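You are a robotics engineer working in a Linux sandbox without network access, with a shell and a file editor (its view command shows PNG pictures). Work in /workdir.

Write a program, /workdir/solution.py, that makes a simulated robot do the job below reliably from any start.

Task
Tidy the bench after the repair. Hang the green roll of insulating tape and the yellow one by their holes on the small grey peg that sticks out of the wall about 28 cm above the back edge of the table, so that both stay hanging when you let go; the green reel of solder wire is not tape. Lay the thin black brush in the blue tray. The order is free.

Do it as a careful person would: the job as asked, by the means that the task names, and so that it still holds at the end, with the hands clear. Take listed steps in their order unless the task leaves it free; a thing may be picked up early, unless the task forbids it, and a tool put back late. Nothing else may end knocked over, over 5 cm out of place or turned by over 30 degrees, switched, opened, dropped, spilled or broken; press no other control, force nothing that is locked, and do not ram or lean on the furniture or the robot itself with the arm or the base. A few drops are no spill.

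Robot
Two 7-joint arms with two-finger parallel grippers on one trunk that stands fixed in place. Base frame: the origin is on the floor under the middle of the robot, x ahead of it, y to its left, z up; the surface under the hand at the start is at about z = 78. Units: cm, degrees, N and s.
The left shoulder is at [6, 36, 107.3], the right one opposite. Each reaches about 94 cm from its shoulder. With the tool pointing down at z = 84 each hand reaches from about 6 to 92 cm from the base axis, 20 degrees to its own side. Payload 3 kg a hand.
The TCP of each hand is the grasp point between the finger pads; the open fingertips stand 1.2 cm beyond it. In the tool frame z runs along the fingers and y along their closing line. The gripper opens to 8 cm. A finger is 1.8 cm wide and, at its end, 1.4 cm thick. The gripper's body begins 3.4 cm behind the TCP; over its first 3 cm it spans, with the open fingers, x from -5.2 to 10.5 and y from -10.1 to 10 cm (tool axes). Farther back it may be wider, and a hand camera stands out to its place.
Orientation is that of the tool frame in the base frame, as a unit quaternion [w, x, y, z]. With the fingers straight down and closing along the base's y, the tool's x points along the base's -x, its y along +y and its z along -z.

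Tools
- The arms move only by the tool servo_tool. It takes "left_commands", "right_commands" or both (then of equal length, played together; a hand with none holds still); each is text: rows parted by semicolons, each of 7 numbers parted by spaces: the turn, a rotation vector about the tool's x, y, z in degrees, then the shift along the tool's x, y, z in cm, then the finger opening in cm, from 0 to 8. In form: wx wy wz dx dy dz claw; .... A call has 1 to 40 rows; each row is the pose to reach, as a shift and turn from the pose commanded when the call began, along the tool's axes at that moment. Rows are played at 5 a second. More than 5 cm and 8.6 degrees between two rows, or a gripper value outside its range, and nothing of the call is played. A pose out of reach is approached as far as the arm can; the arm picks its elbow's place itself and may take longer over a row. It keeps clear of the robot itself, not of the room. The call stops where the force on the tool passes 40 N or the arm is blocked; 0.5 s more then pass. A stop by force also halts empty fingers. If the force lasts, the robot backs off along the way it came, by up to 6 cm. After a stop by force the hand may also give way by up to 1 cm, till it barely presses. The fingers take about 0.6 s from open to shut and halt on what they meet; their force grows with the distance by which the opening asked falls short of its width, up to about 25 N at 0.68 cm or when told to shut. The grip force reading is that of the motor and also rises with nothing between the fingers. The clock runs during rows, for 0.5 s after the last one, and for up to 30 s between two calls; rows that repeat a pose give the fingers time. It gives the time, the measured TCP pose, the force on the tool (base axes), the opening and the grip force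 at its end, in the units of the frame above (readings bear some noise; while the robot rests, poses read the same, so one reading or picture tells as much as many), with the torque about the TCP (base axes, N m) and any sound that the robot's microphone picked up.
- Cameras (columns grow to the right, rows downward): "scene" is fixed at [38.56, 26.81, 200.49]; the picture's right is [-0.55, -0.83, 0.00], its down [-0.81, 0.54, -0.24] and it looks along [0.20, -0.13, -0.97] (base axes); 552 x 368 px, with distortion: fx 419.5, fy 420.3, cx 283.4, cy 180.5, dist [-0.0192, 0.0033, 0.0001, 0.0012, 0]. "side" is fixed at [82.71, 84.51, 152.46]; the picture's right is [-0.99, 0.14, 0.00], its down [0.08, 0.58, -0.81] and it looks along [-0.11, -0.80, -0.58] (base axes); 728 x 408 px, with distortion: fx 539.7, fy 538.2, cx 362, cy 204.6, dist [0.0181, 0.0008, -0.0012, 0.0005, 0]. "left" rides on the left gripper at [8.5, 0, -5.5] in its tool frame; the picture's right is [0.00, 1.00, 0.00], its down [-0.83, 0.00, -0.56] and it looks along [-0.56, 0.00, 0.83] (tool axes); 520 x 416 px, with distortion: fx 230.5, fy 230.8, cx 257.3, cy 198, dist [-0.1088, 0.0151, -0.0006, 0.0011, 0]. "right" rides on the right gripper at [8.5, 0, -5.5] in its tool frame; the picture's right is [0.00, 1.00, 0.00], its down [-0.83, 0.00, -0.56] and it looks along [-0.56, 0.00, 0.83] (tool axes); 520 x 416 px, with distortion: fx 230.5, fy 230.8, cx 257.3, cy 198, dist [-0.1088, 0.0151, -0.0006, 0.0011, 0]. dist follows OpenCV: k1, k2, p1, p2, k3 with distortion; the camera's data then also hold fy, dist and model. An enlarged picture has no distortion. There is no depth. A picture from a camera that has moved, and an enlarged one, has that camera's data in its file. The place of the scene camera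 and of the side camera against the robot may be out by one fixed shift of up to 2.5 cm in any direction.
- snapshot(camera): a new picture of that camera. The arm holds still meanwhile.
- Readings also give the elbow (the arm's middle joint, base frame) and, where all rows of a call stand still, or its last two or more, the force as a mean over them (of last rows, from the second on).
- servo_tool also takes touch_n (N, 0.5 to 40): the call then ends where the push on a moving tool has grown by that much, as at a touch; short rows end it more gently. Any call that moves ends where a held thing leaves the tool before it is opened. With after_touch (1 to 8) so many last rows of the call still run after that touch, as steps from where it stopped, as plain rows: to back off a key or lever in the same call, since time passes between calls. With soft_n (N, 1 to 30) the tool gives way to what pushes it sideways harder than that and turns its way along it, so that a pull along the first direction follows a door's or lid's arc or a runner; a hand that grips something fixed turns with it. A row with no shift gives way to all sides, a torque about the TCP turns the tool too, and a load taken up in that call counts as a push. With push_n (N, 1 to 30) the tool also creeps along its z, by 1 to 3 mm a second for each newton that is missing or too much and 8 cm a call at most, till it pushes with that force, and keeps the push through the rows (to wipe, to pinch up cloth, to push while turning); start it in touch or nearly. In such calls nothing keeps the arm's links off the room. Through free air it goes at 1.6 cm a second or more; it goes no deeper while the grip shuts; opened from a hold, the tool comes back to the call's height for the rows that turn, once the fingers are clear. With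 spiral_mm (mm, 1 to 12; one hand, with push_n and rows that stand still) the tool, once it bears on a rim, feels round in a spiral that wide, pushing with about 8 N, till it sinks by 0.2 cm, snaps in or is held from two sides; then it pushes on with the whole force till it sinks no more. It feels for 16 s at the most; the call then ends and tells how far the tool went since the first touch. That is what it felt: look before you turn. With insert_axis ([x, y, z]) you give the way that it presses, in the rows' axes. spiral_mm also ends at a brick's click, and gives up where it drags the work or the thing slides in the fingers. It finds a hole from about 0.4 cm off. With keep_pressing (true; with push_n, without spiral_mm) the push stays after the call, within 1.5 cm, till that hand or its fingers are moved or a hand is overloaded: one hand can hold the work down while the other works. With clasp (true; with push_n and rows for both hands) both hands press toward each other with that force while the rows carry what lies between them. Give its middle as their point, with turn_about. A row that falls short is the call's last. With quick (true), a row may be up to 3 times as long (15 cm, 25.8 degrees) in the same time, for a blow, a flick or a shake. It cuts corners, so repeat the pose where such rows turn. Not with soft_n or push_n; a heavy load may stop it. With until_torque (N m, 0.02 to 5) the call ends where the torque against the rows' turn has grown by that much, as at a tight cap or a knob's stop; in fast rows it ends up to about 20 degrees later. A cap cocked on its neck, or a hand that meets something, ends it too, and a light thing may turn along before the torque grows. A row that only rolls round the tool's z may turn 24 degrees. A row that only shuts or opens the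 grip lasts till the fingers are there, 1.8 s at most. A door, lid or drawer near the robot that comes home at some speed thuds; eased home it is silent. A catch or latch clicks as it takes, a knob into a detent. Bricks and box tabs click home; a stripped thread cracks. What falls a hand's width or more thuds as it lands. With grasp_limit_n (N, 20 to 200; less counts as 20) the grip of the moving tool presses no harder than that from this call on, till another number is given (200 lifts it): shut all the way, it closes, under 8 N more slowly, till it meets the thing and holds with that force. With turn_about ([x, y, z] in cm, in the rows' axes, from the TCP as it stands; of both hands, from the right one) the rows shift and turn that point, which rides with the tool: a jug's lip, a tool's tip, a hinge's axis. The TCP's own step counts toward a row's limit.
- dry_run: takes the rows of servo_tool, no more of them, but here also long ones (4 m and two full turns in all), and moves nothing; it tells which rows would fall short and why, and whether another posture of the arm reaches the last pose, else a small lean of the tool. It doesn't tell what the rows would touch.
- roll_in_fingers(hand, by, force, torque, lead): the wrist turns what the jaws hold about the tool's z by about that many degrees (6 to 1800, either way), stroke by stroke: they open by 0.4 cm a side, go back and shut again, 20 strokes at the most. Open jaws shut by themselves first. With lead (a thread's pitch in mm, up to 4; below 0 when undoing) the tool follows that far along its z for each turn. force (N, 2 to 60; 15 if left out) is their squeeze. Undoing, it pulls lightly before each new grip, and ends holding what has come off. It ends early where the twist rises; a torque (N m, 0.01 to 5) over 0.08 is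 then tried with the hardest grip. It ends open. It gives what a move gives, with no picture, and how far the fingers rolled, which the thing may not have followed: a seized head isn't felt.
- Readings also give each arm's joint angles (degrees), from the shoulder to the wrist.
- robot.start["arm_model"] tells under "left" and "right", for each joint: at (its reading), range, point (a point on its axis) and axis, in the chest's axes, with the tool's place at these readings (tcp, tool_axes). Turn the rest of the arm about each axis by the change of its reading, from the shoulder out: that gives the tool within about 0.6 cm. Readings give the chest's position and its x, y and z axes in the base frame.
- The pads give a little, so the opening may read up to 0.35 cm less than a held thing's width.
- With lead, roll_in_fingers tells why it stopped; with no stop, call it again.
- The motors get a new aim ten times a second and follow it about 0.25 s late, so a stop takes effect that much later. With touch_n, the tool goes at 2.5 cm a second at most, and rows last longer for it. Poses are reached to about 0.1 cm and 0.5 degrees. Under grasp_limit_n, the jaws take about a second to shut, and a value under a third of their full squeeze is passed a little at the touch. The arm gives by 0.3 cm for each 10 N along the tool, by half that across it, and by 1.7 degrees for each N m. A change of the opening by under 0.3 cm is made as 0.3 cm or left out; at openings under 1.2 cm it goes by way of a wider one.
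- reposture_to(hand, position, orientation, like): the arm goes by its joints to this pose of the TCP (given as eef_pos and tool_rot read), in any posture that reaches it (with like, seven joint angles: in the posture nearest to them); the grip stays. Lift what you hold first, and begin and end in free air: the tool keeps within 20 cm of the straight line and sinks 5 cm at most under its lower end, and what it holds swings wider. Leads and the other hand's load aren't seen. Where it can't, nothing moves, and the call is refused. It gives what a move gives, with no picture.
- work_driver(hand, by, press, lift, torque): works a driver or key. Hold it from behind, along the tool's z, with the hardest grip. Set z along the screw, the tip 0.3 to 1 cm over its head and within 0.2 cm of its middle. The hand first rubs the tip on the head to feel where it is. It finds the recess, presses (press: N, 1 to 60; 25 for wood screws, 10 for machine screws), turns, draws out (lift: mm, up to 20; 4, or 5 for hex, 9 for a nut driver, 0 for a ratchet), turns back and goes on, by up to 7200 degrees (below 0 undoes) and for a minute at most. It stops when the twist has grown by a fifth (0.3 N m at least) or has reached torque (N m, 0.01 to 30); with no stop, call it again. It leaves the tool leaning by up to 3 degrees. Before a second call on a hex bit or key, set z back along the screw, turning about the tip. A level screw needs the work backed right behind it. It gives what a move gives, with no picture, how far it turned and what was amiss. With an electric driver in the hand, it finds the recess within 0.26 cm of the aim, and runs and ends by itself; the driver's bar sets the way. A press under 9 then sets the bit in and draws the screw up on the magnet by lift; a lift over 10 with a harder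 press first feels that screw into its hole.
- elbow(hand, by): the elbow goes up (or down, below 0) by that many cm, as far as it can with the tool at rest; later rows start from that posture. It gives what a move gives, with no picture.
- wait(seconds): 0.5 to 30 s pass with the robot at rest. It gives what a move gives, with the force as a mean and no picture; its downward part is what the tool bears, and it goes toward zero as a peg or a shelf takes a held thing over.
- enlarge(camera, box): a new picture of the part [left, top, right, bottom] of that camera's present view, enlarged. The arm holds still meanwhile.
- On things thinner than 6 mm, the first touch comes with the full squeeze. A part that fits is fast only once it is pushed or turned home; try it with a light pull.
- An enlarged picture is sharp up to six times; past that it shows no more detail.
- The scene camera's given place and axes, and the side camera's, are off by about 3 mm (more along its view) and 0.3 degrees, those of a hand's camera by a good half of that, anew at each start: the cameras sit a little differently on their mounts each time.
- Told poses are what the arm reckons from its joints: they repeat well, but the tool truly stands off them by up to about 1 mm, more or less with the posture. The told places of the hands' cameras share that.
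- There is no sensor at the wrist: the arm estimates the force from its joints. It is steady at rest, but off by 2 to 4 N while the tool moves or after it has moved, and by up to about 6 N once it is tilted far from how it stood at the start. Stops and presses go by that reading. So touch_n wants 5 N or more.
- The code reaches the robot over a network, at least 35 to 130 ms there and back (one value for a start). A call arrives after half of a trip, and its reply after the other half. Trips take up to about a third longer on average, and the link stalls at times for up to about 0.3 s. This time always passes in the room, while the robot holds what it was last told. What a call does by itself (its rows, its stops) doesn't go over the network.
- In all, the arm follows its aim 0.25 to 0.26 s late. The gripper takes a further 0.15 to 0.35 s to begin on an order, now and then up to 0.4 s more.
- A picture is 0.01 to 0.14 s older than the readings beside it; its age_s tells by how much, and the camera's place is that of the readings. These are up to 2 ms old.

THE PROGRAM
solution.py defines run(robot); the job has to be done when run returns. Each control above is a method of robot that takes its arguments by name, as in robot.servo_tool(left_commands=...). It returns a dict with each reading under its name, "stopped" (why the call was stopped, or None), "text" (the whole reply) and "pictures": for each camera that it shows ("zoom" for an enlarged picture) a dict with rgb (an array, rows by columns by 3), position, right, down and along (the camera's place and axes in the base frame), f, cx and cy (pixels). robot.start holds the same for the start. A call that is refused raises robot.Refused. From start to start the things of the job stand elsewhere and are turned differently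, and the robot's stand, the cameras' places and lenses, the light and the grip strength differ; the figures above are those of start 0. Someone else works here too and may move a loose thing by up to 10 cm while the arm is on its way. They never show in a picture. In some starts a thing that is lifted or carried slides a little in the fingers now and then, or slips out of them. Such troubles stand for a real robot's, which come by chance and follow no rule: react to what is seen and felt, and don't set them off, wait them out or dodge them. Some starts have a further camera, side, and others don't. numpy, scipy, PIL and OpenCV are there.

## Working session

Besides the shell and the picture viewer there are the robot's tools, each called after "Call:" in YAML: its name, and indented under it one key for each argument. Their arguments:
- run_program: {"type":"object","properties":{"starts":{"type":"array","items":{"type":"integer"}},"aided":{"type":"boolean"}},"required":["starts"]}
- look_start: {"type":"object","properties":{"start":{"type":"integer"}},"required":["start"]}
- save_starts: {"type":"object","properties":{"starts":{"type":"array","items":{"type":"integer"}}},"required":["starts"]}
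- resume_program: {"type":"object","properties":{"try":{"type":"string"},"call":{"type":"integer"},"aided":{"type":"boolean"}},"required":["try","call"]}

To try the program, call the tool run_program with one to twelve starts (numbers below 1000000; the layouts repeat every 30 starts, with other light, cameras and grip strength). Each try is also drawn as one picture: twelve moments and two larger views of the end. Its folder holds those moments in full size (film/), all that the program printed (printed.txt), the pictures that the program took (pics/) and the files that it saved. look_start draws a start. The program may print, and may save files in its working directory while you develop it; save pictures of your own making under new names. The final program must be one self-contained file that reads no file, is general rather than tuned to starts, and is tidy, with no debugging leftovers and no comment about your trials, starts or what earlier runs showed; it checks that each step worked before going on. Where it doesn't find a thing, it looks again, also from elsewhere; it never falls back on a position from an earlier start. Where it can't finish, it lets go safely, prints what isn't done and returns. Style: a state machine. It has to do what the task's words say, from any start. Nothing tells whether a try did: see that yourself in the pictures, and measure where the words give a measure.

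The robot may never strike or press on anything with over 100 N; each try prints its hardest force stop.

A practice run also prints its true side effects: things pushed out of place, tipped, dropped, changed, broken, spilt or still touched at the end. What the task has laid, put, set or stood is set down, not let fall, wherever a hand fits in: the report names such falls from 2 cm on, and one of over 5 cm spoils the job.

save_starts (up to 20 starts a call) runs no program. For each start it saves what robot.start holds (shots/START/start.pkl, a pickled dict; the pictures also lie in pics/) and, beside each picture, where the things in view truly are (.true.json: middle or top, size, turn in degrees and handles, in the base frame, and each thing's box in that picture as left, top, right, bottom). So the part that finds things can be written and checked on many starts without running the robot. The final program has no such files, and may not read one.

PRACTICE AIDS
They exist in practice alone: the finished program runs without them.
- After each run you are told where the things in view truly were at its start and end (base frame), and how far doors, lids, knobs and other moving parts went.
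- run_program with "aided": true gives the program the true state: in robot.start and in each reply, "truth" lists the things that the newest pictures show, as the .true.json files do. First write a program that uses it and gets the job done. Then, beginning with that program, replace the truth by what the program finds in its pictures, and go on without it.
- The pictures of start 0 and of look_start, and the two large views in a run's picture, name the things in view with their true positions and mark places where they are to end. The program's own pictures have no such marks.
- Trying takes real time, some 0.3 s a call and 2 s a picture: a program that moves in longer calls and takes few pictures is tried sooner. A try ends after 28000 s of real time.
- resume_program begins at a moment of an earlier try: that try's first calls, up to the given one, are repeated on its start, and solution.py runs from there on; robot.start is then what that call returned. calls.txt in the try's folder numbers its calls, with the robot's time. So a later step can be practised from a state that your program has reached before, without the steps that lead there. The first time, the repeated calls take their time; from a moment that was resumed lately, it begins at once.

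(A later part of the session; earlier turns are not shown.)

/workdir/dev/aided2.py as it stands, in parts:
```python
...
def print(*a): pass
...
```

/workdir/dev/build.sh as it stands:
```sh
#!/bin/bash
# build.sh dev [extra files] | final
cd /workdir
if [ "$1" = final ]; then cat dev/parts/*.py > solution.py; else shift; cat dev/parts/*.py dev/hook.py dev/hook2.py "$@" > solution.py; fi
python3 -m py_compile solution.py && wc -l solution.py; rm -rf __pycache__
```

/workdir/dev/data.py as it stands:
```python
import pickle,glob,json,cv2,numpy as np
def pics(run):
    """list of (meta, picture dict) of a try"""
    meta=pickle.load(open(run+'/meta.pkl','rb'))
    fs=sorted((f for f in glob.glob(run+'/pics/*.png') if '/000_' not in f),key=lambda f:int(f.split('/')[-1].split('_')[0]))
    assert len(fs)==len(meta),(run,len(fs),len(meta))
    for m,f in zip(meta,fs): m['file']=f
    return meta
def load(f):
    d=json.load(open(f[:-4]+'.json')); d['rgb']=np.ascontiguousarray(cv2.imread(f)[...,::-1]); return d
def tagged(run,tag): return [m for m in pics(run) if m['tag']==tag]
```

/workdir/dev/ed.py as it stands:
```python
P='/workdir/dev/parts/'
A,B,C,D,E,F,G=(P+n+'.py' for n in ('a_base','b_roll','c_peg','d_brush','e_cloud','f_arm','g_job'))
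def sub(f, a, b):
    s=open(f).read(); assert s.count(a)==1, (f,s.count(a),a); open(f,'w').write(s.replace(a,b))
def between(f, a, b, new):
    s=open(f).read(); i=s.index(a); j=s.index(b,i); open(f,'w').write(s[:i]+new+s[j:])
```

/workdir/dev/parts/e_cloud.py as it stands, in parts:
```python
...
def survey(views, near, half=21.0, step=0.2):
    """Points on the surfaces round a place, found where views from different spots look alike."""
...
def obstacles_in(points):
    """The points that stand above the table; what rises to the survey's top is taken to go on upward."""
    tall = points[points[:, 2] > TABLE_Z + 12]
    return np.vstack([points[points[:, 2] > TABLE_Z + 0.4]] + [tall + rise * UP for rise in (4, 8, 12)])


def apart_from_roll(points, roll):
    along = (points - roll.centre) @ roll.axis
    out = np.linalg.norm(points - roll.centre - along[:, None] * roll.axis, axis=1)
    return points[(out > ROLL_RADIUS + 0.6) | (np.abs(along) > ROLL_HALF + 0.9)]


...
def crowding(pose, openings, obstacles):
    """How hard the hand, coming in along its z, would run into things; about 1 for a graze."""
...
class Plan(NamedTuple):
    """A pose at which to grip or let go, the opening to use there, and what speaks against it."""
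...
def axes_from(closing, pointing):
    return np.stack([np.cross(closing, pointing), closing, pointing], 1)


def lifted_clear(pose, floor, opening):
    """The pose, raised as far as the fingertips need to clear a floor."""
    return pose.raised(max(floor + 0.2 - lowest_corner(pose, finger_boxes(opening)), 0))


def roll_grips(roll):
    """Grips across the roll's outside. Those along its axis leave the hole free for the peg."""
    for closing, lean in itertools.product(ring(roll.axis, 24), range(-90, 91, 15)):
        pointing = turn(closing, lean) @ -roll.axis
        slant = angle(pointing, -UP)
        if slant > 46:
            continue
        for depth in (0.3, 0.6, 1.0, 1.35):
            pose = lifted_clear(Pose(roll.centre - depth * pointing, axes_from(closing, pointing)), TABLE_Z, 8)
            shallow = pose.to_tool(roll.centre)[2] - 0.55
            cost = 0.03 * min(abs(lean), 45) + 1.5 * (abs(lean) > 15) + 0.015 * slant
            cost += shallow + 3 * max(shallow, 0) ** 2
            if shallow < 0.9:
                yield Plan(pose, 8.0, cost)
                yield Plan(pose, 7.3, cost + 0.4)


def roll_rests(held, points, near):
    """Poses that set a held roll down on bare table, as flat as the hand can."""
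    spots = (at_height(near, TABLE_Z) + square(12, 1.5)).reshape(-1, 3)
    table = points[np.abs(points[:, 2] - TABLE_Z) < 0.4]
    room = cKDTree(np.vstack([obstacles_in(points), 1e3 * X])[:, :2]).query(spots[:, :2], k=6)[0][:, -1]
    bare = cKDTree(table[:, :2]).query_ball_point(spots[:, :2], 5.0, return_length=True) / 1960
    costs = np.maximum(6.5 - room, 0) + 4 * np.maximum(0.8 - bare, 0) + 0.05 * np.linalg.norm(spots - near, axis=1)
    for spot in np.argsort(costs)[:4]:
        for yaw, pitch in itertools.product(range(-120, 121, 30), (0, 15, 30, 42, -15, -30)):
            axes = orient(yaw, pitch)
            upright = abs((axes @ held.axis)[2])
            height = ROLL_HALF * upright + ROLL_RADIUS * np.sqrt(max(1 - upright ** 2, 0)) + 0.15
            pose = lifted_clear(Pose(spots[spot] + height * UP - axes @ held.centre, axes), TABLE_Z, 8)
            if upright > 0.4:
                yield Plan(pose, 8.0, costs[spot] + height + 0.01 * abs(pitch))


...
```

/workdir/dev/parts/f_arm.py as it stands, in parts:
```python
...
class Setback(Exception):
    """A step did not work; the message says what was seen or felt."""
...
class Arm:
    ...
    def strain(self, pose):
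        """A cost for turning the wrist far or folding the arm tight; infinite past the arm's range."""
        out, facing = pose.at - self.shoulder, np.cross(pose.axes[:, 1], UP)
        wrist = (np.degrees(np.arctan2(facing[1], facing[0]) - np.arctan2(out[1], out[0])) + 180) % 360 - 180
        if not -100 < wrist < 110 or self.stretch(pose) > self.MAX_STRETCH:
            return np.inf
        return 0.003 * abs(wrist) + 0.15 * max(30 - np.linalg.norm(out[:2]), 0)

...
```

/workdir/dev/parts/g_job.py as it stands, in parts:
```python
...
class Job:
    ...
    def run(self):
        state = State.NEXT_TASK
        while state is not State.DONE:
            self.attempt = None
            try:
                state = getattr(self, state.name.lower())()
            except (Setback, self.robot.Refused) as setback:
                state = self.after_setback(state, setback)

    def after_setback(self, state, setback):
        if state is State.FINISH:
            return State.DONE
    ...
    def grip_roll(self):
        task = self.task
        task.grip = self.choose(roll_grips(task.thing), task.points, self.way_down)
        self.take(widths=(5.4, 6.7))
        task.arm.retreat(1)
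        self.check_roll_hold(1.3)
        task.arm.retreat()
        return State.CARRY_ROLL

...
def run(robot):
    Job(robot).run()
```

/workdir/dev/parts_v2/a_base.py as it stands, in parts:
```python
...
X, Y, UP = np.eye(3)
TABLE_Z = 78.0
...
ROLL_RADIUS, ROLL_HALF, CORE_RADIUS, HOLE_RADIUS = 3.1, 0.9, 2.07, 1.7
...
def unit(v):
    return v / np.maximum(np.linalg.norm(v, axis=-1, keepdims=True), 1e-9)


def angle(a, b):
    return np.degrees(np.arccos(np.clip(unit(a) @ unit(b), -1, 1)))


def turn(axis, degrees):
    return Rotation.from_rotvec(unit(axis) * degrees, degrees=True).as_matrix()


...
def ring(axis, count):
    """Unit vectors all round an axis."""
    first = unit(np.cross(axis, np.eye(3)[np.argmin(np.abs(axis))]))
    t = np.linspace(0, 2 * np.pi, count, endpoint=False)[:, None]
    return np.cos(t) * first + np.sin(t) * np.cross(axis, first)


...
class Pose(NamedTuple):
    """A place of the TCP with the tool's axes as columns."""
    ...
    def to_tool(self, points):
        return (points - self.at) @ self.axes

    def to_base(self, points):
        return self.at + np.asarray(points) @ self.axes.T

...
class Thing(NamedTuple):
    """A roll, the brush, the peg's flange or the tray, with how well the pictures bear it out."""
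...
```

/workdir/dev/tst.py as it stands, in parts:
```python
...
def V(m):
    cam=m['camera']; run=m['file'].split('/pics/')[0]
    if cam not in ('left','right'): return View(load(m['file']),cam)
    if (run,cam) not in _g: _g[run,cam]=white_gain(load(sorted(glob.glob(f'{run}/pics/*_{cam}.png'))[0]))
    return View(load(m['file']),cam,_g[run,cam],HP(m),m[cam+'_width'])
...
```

View /workdir/view/m.png

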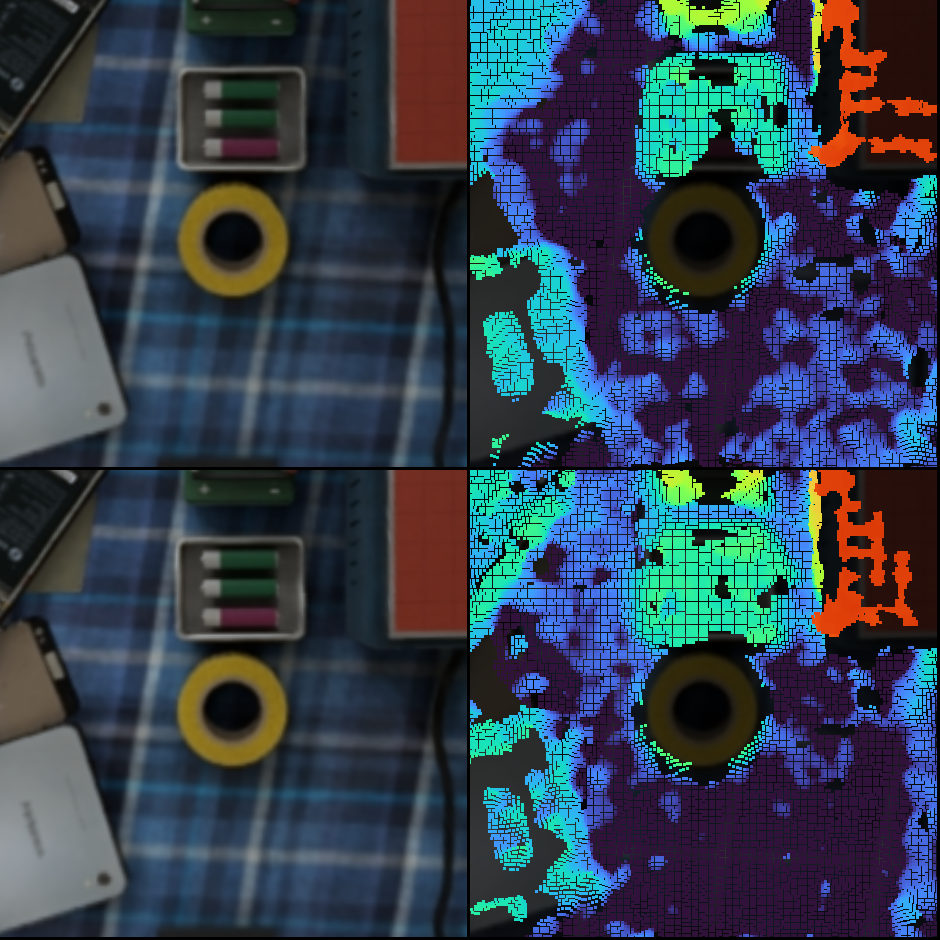

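```bash
cd /workdir; cat > /tmp/e.py <<'EOF'
exec(open('/workdir/dev/ed.py').read())
sub(E, "return points[(out > ROLL_RADIUS + 0.6) | (np.abs(along) > ROLL_HALF + 0.9)]", "return points[(out > ROLL_RADIUS + 0.85) | (np.abs(along) > ROLL_HALF + 0.9)]")
between(E, 'def roll_grips(roll):', 'def roll_rests(', '''def roll_grips(roll, points):
    """Grips across the roll's outside: best along its axis, with the fingertips over ground that was seen."""
    ground = cKDTree(np.vstack([points, 1e3 * X])[:, :2])
    tips = np.array([[x, y, 1.2] for x in (-0.7, 0, 0.7) for y in (-5.3, -4.5, 4.5, 5.3)])
    for closing, lean in itertools.product(ring(roll.axis, 24), range(-90, 91, 15)):
        pointing = turn(closing, lean) @ -roll.axis
        slant = angle(pointing, -UP)
        if slant > 46:
            continue
        for depth in (0.3, 0.6, 1.0, 1.35):
            pose = lifted_clear(Pose(roll.centre - depth * pointing, axes_from(closing, pointing)), TABLE_Z, 8)
            shallow = pose.to_tool(roll.centre)[2] - 0.55
            unseen = np.mean(ground.query(pose.to_base(tips)[:, :2])[0] > 0.25)
            cost = 0.03 * min(abs(lean), 45) + 1.5 * (abs(lean) > 15) + 0.015 * slant
            cost += shallow + 3 * max(shallow, 0) ** 2 + 4 * unseen
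            if shallow < 0.9:
                yield Plan(pose, 8.0, cost)
                yield Plan(pose, 7.3, cost + 0.4)


''')
sub(G, 'roll_grips(task.thing)', 'roll_grips(task.thing, task.points)')
EOF
python3 /tmp/e.py
cat > /tmp/t.py <<'EOF'
exec(open('/workdir/dev/tst.py').read())
import re
class R: start={'left_joint angles':[0]*7}
arm=Arm(R,'left')
def work(run):
    M=pics(run); L=open(run+'/log.txt').read()
    founds=[np.array([float(x) for x in a.split()]+[float(x) for x in b.split()]) for a,b in re.findall(r'found \[([^\]]*)\] \[([^\]]*)\] [\d.]+\nSTATE grip_roll',L)]
    groups=[];cur=[]
    for m in M:
        if m['tag']=='find_roll': cur.append(m)
        elif cur: groups.append(cur);cur=[]
    out=[]
    for g,f in zip(groups,founds):
        if len(g)!=6: continue
        vs=[V(m) for m in g[::-1][:5]]
        roll=Thing(f[:3],unit(f[3:]))
        P=apart_from_roll(survey(vs,roll.centre),roll); ob=obstacles_in(P)
        ob=ob[np.linalg.norm((ob-roll.centre)[:,:2],axis=1)<18]
        best={}
        for p in roll_grips(roll,P):
            c=p.cost+arm.strain(p.pose)
            if c>3: continue
            c+=crowding(p.pose,(p.opening,6.2),ob)
            yaw=round(np.degrees(np.arctan2(-p.pose.axes[0,1],p.pose.axes[1,1])))
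            best[yaw]=min(best.get(yaw,99),c)
        s=sorted(best.items(),key=lambda kv:kv[1])
        out.append(f"{run[-11:]} {roll.centre[:2]} "+' '.join(f'{k}:{v:.1f}' for k,v in s[:6]))
    return out
from multiprocessing import Pool
with Pool(2) as p:
    for o in p.imap(work,sorted(glob.glob('/workdir/runs/020_*')+glob.glob('/workdir/runs/012_*'))): print('\n'.join(o),flush=True)
EOF
OMP_NUM_THREADS=1 timeout 560 python3 /tmp/t.py
```

```text
012_start16 [74.28 16.61] 0:-0.0 15:0.1 -15:0.2 -45:0.3 45:0.4 30:0.4
012_start16 [74.3  13.51] -15:0.0 -30:0.1 0:0.4 -45:0.7 -60:1.3 15:1.7
012_start16 [66.27 16.09] -30:0.6 -15:0.8 0:0.9 15:1.6 -45:2.7 60:3.6
012_start17 [74.53 16.66] -15:-0.0 0:-0.0 15:0.0 -30:0.1 30:0.1 45:0.2
012_start17 [66.55 16.17] -15:-0.0 0:0.0 -30:0.3 15:1.4 -45:2.6 -60:3.5
012_start18 [74.72 19.29] -15:-0.0 0:-0.0 -30:0.3 15:0.4 -45:0.4 30:0.4
012_start18 [66.37 16.13] -15:-0.0 0:0.1 -30:0.6 15:1.3 -45:1.8 60:4.0
012_start30 [74.54 26.31] -15:-0.0 0:-0.0 15:0.0 30:0.1 45:0.2 -30:0.3
012_start30 [73.79 23.37] -45:0.1 -30:0.2 -60:1.0 -15:1.1 15:2.4 -75:2.6
012_start30 [66.54 25.81] 0:-0.0 -15:-0.0 -30:0.3 15:1.3 -45:2.2 45:3.7
012_start31 [74.7  16.54] -30:-0.0 -45:0.1 0:0.3 30:0.4 45:0.4 15:0.6
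012_start31 [66.69 16.04] 0:0.1 -15:0.2 -30:0.7 15:1.2 -45:2.3 -105:3.8
012_start32 [74.48 21.41] -15:-0.0 0:-0.0 -30:0.0 15:0.0 -45:0.1 30:0.3
012_start32 [66.49 20.91] -15:-0.0 0:-0.0 -30:0.5 15:1.4 -45:2.9 75:4.0
012_start35 [74.15 26.25] -15:-0.0 0:-0.0 -30:0.0 15:0.0 -45:0.1 30:0.1
012_start35 [66.15 25.79] -15:-0.0 0:-0.0 -30:0.4 15:1.4 -45:2.6 75:3.7
012_start35 [73.15 26.13] 15:0.1 -30:0.1 -15:0.2 30:0.2 0:0.3 -45:0.3
012_start37 [74.59 17.28] -15:-0.0 -30:-0.0 0:-0.0 -45:0.0 15:0.1 30:0.4
012_start37 [73.42 14.54] -15:-0.0 -30:-0.0 -45:0.0 0:0.1 15:0.1 30:0.5
012_start37 [66.47 15.87] -30:0.1 -15:0.1 0:0.2 15:1.3 -45:1.9 -105:2.5
012_start38 [74.62 16.49] 30:0.1 -45:0.2 -15:0.3 0:0.3 -30:0.4 15:0.4
012_start38 [66.64 15.99] 0:0.0 -15:0.1 -30:1.0 15:1.4 -45:2.8 60:3.4
012_start42 [74.34 16.5 ] -15:-0.0 0:-0.0 -30:0.1 15:0.2 -45:0.3 30:0.3
012_start42 [66.36 16.05] 0:0.0 -15:0.1 -30:0.8 15:1.2 -45:3.8 -90:4.1
/020_start1 [74.22 16.56] -15:-0.0 0:-0.0 15:0.0 -30:0.1 30:0.1 -45:0.2
/020_start1 [66.23 16.08] -15:0.2 0:0.2 -30:1.0 15:1.3 -45:2.8 -105:3.9
/020_start1 [71.74 15.88] -15:0.1 -75:0.1 -30:0.1 -45:0.1 0:0.2 -90:0.2
020_start12 [74.29 16.28] -15:-0.0 -30:-0.0 0:-0.0 15:0.0 -45:0.0 30:0.1
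020_start12 [73.82 15.98] 15:0.0 -45:0.1 -30:0.1 30:0.1 0:0.3 45:0.4
020_start12 [66.27 15.78] -15:-0.0 0:0.0 -30:0.2 15:1.2 -45:2.4 45:3.8
020_start15 [74.62 16.51] -15:-0.0 0:-0.0 15:0.0 30:0.2 -30:0.5 45:0.7
020_start15 [66.61 16.05] -15:-0.0 0:0.2 -30:0.3 15:1.4 -45:3.0 45:3.8
020_start33 [74.38 21.47] -15:-0.0 0:-0.0 -30:0.0 15:0.0 -45:0.1 30:0.5
020_start33 [66.4  21.03] -15:-0.0 0:0.0 -30:0.3 15:1.3 75:2.7 -105:2.7
020_start36 [74.52 21.42] -15:-0.0 0:-0.0 15:0.0 30:0.1 -30:0.1 45:0.3
020_start36 [66.46 20.93] 0:0.4 -15:0.4 -30:0.6 15:1.4 75:2.2 -105:2.2
020_start36 [66.48 20.93] 0:-0.0 -15:0.1 -30:0.8 15:1.6 -45:3.1 75:3.3
020_start39 [74.56 21.51] -15:-0.0 0:-0.0 15:0.0 30:0.1 -30:0.1 -45:0.2
020_start39 [74.18 17.91] -45:1.0 -60:1.5 -30:1.6 -75:1.8 0:3.2 -15:3.3
020_start39 [66.57 21.02] 0:-0.0 -15:0.0 -30:0.6 15:1.2 -45:2.9 75:3.9
020_start41 [74.33 18.21] -15:-0.0 -30:-0.0 0:0.1 15:0.3 45:0.5 30:0.6
020_start41 [66.57 15.96] 0:0.0 -15:0.1 -30:0.5 15:1.6 -90:2.6 -45:2.6
/020_start8 [74.41 16.38] -15:-0.0 -30:-0.0 0:-0.0 15:0.0 -45:0.1 30:0.1
/020_start8 [66.39 15.86] -15:-0.0 0:0.0 -30:0.2 15:1.2 -90:2.1 90:2.2
```

```bash
cd /workdir; cat dev/parts/b_roll.py dev/parts/c_peg.py; dev/build.sh final; awk 'length>120' solution.py; python3 -m pyflakes solution.py 2>&1 | head; python3 - <<'EOF'
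import ast,re,collections
s=open('/workdir/solution.py').read(); t=ast.parse(s)
words=collections.Counter(re.findall(r'\w+',s))
for n in ast.walk(t):
    if isinstance(n,(ast.FunctionDef,ast.ClassDef)) and words[n.name]<2 and words[n.name.upper()]<2: print('unused',n.name)
    if isinstance(n,ast.FunctionDef):
        used={m.id for m in ast.walk(n) if isinstance(m,ast.Name) and isinstance(m.ctx,ast.Load)}
        for a in n.args.args:
            if a.arg not in used and a.arg!='self': print('unused arg',n.name,a.arg)
        for m in ast.walk(n):
            if isinstance(m,ast.Name) and isinstance(m.ctx,ast.Store) and m.id not in used and m.id!='_': print('unused var',n.name,m.id)
for n in t.body:
    if isinstance(n,ast.Assign):
        for m in ast.walk(n.targets[0]):
            if isinstance(m,ast.Name) and words[m.id]<2: print('unused const',m.id)
EOF
```

```text
# ---------------------------------------------------------------- the rolls

def near_face(centre, axis, eye):
    """The middle of the roll's face that is turned to the eye."""
    return centre + ROLL_HALF * axis * np.sign((eye - centre) @ axis + 1e-9)


def roll_silhouette(centre, axis, eye):
    out = ring(axis, 60)
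    wall_seen = out @ (eye - centre) > ROLL_RADIUS
    rims = []
    for side in (axis, -axis):
        face_seen = side @ (eye - centre) > ROLL_HALF
        rims.append(centre + ROLL_HALF * side + ROLL_RADIUS * out[wall_seen != face_seen])
    return np.vstack(rims)


def roll_core(centre, axis, eye):
    return near_face(centre, axis, eye) + CORE_RADIUS * ring(axis, 40)


class RollFinder(Finder):
    """Finds the roll of one colour: a ring of tape of the right size round a card core."""

    def __init__(self, views, colour):
        self.colour = colour
        super().__init__(views)

    def masks(self, view):
        """A strict mask of the tape's colour, and looser ones for where its gloss pales it."""
        red, green, blue = np.moveaxis(view.rgb, -1, 0)
        if self.colour == 'green':
            depth = (green - np.maximum(red, blue)) / (green + 6)
            return depth > 0.14, depth > 0.06
        depth = (np.minimum(red, green) - blue) / (np.minimum(red, green) + 6) * (green < 1.15 * red)
        strict, hue = (depth > 0.46) & (green > 0.7 * red), green > 0.75 * red
        glare = green > (np.median(green[strict]) if strict.any() else 255)
        return strict, hue & (depth > 0.34), hue & (depth > np.where(glare, 0.18, 0.34))

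    @staticmethod
    def outline(centre, axis, eye):
        if abs(unit(eye - centre) @ axis) < 0.2:
            return roll_silhouette(centre, axis, eye)
        return np.vstack([roll_silhouette(centre, axis, eye), roll_core(centre, axis, eye)])

    @staticmethod
    def rate(roll, view, field):
        """How well a view shows the roll's rim, tape and core (0 to 1), and how much that view counts."""
        shape = roll.centre, roll.axis, view.eye
        facing = abs(unit(view.eye - roll.centre) @ roll.axis)
        face, out = near_face(*shape), ring(roll.axis, 40)
        seen = view.sees(face + ROLL_RADIUS * out).mean()
        if facing < 0.2 or seen < 0.4:
            return 0.0, 0.0
        tape = view.share(field < 0, face + (ROLL_RADIUS + CORE_RADIUS) / 2 * out)
        hollow = view.share(field > 0, face + 0.8 * HOLE_RADIUS * out)
        card = view.share(view.blueness() < -0.04, face + (CORE_RADIUS + HOLE_RADIUS) / 2 * out)
        rim = outline_match(roll_silhouette(*shape), view, field)
        core = outline_match(roll_core(*shape), view, field)
        return np.sqrt(rim * core * tape * hollow) * (0.6 + 0.4 * card), facing * seen

    def patches(self, near, within):
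        """Where the patches of the colour, and the holes in them, would lie at the height of `near`."""
        places = []
        for view, field in self.field_sets[0][:2]:
            _, labels, stats, middles = cv2.connectedComponentsWithStats(np.uint8((field < 0) & (view.clear > 0)))
            for label in np.flatnonzero(stats[1:, cv2.CC_STAT_AREA] >= 30) + 1:
                holes, count = ndimage.label(ndimage.binary_fill_holes(labels == label) & (field > 0))
                hole_middles = [np.argwhere(holes == hole).mean(0)[::-1] for hole in range(1, min(count, 4) + 1)]
                for pixel in [middles[label], *hole_middles]:
                    place = view.on_level(pixel, near[2])
                    large = stats[label, cv2.CC_STAT_AREA] * view.pixel_size(place) ** 2 > 4
                    new = all(np.linalg.norm(place - other) > 1.2 for other in places)
                    if large and new and np.linalg.norm(place - near) < within:
                        places.append(place)
        return places

    def search(self, near, within):
        """The best roll round a place on the bench: lying flat on the table, or else in any pose."""
        places = self.patches(at_height(near, TABLE_Z + 1.5), within)
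        best = best_of(self.fit(Thing(at_height(place, TABLE_Z + ROLL_HALF), UP), hold_z=1e3, hold_axis=1e4)
                       for place in places)
        if best.score > 0.85:
            return best
        poses = [(2.5, UP), (6.5, UP)]
        poses += [(2.0, turn(heading(yaw), 30) @ UP) for yaw in range(0, 360, 120)]
        poses += [(ROLL_RADIUS, turn(heading(yaw), 75) @ UP) for yaw in range(0, 360, 60)]
        for place, (height, axis) in itertools.product(places, poses):
            roll = self.fit(Thing(self.along_sight(place, TABLE_Z + height), axis), reach=1.5)
            if roll.score > best.score + 0.03 and roll.centre[2] > TABLE_Z:
                best = roll
        return best._replace(axis=best.axis * np.sign(best.axis[2] + 1e-9))


# ---------------------------------------------------------------- the peg

def wall_spots(view):
    """Rays to the small dark spots that stand alone on plain, pale wall, each with a mark."""
    shade = np.log(cv2.GaussianBlur(view.rgb[..., 0], (0, 0), 2.5) + 5)
    around = np.stack([np.roll(shade, np.round(19 * out[:2]).astype(int), (0, 1)) for out in ring(UP, 16)])
    contrast = np.percentile(around, 25, axis=0) - shade
    peaks = (contrast == ndimage.maximum_filter(contrast, 21)) & (contrast > 0.06) & (view.clear > 0)
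    spots = []
    for v, u in np.argwhere(peaks):
        window = np.s_[max(v - 40, 0):v + 41, max(u - 40, 0):u + 41]
        patch = view.rgb[window][view.clear[window] > 0] + 5
        wall = np.median(patch, axis=0)
        plain = np.mean(np.abs(np.log(patch / wall)).max(1) < 0.25)
        if plain > 0.8 and wall.min() > 0.65 * wall.max():
            spots.append((view.rays([u, v]), min(contrast[v, u], 0.3) * (plain - 0.75)))
    return spots


def peg_guesses(views):
    """Spots at about the peg's height on which two views agree, the likeliest first."""
    guesses = []
    for (one, spots), (other, more) in itertools.combinations([(view, wall_spots(view)) for view in views], 2):
        for (a, a_mark), (b, b_mark) in itertools.product(spots, more):
            lengths = np.linalg.lstsq(np.stack([a, -b], 1), other.eye - one.eye, rcond=None)[0]
            p, q = one.eye + lengths[0] * a, other.eye + lengths[1] * b
            gap, off = np.linalg.norm(p - q), abs(p[2] - PEG_Z)
            if gap < 0.9 and off < 5 and 15 < lengths.min() and lengths.max() < 70 and angle(a, b) > 8:
                guesses.append(Thing((p + q) / 2, -X, min(a_mark, b_mark) / (1 + gap + off / 2)))
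    return sorted(guesses, key=lambda guess: -guess.score)


def peg_point(peg, out, up):
    return peg.centre + out * peg.axis + up * UP


def peg_outline(centre, axis, eye):
    peg = Thing(centre, axis)
    root, bend, tip = peg_point(peg, 1.0, 0.06), peg_point(peg, *PEG_BEND), peg_point(peg, *PEG_TIP)
    return np.vstack([centre + FLANGE_RADIUS * ring(axis, 36), rod_sides(root, bend, ROD_RADIUS, eye, 12),
                      rod_sides(bend, tip, ROD_RADIUS, eye, 7), tip + ROD_RADIUS * ring(tip - bend, 8)])


def edge_distance(view):
    """Pixels to the nearest sharp edge; soft shadows have none."""
    shade = cv2.GaussianBlur(np.log(view.rgb + 5), (0, 0), 1.5)
    dx, dy = (np.int16(np.clip(cv2.Sobel(shade, cv2.CV_32F, *d) * 1250, -3e4, 3e4)) for d in ((1, 0), (0, 1)))
    edges = cv2.Canny(dx, dy, 70, 160, L2gradient=True)
    return np.minimum(cv2.distanceTransform(255 - edges, cv2.DIST_L2, cv2.DIST_MASK_PRECISE), 300)


def fit_peg(views, guess):
    """The peg's flange and direction, from enlarged views round a guess that may be 2 cm off."""
    fields = [(view, edge_distance(view)) for view in views]
    shifts = np.array(list(itertools.product(np.arange(-2.5, 2.6, 0.25), *[np.arange(-1.5, 1.6, 0.25)] * 2)))
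    cost = np.zeros(len(shifts))
    for view, field in fields:
        points = peg_outline(guess.centre, guess.axis, view.eye) + shifts[:, None]
        distance = np.where(view.sees(points), view.sample(field, points) * view.pixel_size(guess.centre), 1)
        cost += np.minimum(distance, 0.3).mean(1)
    start = Thing(guess.centre + shifts[np.argmin(cost)], guess.axis)
    peg = fit_outline(peg_outline, start, fields, hold_axis=3e3, reach=0.4)
    marks = [outline_match(peg_outline(peg.centre, peg.axis, view.eye), view, field, 0.08) for view, field in fields]
    return peg._replace(score=float(np.mean(marks)))


def is_near_rod(peg, roll, up, within, length):
    """Whether a roll's middle is close to a line this far above the peg's rod, and no further out than `length`."""
    out = (roll.centre - peg.centre) @ peg.axis
    return bool(out < length and np.linalg.norm(roll.centre - peg_point(peg, out, up)) < within)


def hangs_on(peg, view, colour):
    """Whether a view shows the roll hanging by its hole, behind the hook's tip."""
    finder = RollFinder([view], colour)
    roll = best_of(finder.fit(Thing(peg_point(peg, out, -PEG_SAG), peg.axis)) for out in (2, 4, 5.5))
    return roll.score > 0.45 and is_near_rod(peg, roll, -PEG_SAG, 1.2, PEG_TIP[0])


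def shows_on(peg, view, colour):
    """Whether a view shows tape of this colour round the peg, where nothing else could hold it up."""
    rims = [peg_point(peg, out, -PEG_SAG) + 2.8 * ring(peg.axis, 40) for out in np.arange(0.5, 6, 0.5)]
    return view.share(RollFinder([view], colour).masks(view)[0], np.vstack(rims)) > 0.03
1441 solution.py
python3.13: No module named pyflakes
```

```bash
cd /workdir; for f in runs/0{07,08,09,10,11,12,20}_*/log.txt; do grep -H "servo.*held thing left" $f | sed -e 's/runs\///; s/\/log.txt//' | cut -c1-75; done; echo; grep -H "SETBACK" runs/0{07,08,09,10,11,12,20}_*/log.txt | sed -e 's/.*SETBACK //' | sed -e 's/row [0-9]*/row/' | sort | uniq -c | sort -rn; cat dev/pre_yellow.py
```

```text
008_start12:  #96 servo l 107.8 [66.31, 15.87, 87.78] w 2.57 [18, 29, 1, 10
008_start15:  #85 servo l 97.6 [80.92, 22.11, 104.71] w 4.94 [23, 27, -14, 
008_start15:  #114 servo l 131.2 [80.65, 25.68, 88.44] w 4.61 [7, 49, 1, 73
008_start15:  #145 servo l 170.7 [80.39, 23.96, 88.5] w 1.06 [7, 48, 3, 73,
008_start15:  #175 servo l 204.5 [80.08, 22.26, 88.0] w 3.81 [8, 49, 4, 73,
008_start15:  #205 servo l 240.5 [80.17, 22.66, 89.22] w 3.01 [7, 48, 5, 73
008_start15:  #274 servo l 315.4 [75.42, 21.78, 88.61] w 0.1 [10, 40, 2, 88
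008_start8:  #78 servo l 89.2 [66.43, 15.94, 88.52] w 0.88 [15, 28, 3, 108,
009_start15:  #26 servo l 133.9 [80.62, 25.59, 87.72] w 3.84 [7, 49, 1, 73,
009_start15:  #56 servo l 170.0 [80.82, 26.04, 88.11] w 0.0 [5, 50, 3, 72, 
009_start15:  #86 servo l 203.6 [80.59, 25.26, 87.38] w 1.1 [5, 50, 5, 73, 
009_start15:  #117 servo l 244.5 [80.95, 25.91, 88.52] w 0.98 [3, 50, 7, 71
010_start3:  #442 servo l 539.7 [66.55, 21.21, 88.45] w 3.7 [-5, 28, 20, 11
010_start5:  #39 servo l 42.3 [75.89, 28.15, 97.88] w 0.0 [2, 27, 4, 98, -1
020_start12:  #38 servo l 40.5 [74.3, 16.26, 94.26] w 3.71 [12, 36, 5, 86, 

     51 GRIP_ROLL it is no longer where it was seen
     11 GRIP_ROLL stopped in row (left hand): the held thing left the tool
      8 GRIP_ROLL it is not seen to lie where it did
      3 PUT_DOWN stopped in row (left hand): the force on the tool passed its limit at 40 N (the readings are from after the stop)
      3 FIND_ROLL it is not in sight
      2 GRIP_ROLL it sits askew or too far out in the fingers to be hung
      2 GRIP_ROLL it is not seen to be in the fingers as it was gripped
      2 GRIP_BRUSH it is not seen to lie where it did
      2 GRIP_BRUSH it is no longer where it was seen
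      1 RECOVER stopped in row (left hand): the held thing left the tool
      1 PUT_DOWN the hand met something as it put it down
      1 LAY_BRUSH the tray is no longer where it was seen
      1 GRIP_ROLL there is no room within reach for the hand
      1 GRIP_ROLL the hand met something on its way down
      1 CARRY_ROLL stopped in row (left hand): the held thing left the tool
      1 CARRY_ROLL it sits askew or too far out in the fingers to be hung

_job_init = Job.__init__
def _init(self, robot):
    _job_init(self, robot)
    self.peg = Thing(np.array([104.7, PEG_Y, 106.05]), -X, 1.0)
    self.tasks[0].done = True
    self.tasks[2].done = True
    self.left.posture = [0, -23, 3, 114, 1, 89, 3]; self.right.posture = [21, 7, 5, 94, 0, 79, 26]
Job.__init__ = _init
```

```bash
cd /workdir; cat > /tmp/e.py <<'EOF'
exec(open('/workdir/dev/ed.py').read())
sub(G, '''            except (Setback, self.robot.Refused) as setback:
                state = self.after_setback(state, setback)
''', '''            except (Setback, self.robot.Refused) as setback:
                state = self.after_setback(state, setback)
            except (ValueError, cv2.error):
                state = self.after_setback(state, Setback('the pictures gave too little to work with'))
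''')
EOF
python3 /tmp/e.py; dev/build.sh dev; cat dev/sm.sh
```

```text
1512 solution.py
#!/bin/bash
# sm.sh runprefix : one-line summaries
for d in /workdir/runs/$1*; do echo "== $(basename $d) $(grep RESULT $d/log.txt) dry=$(grep -c ' dry ' $d/log.txt)"; awk '/^STATE/{s=$2} /^   (peg|tray|found)/{printf "%s %s | ", $1, $NF} /^   plan/{printf "c%s | ", $NF} /^   see/{for(i=1;i<=NF;i++) if($i=="tool") printf "%s ", $(i-1)} /SETBACK/{printf "!! "} END{print ""}' $d/log.txt; done
```

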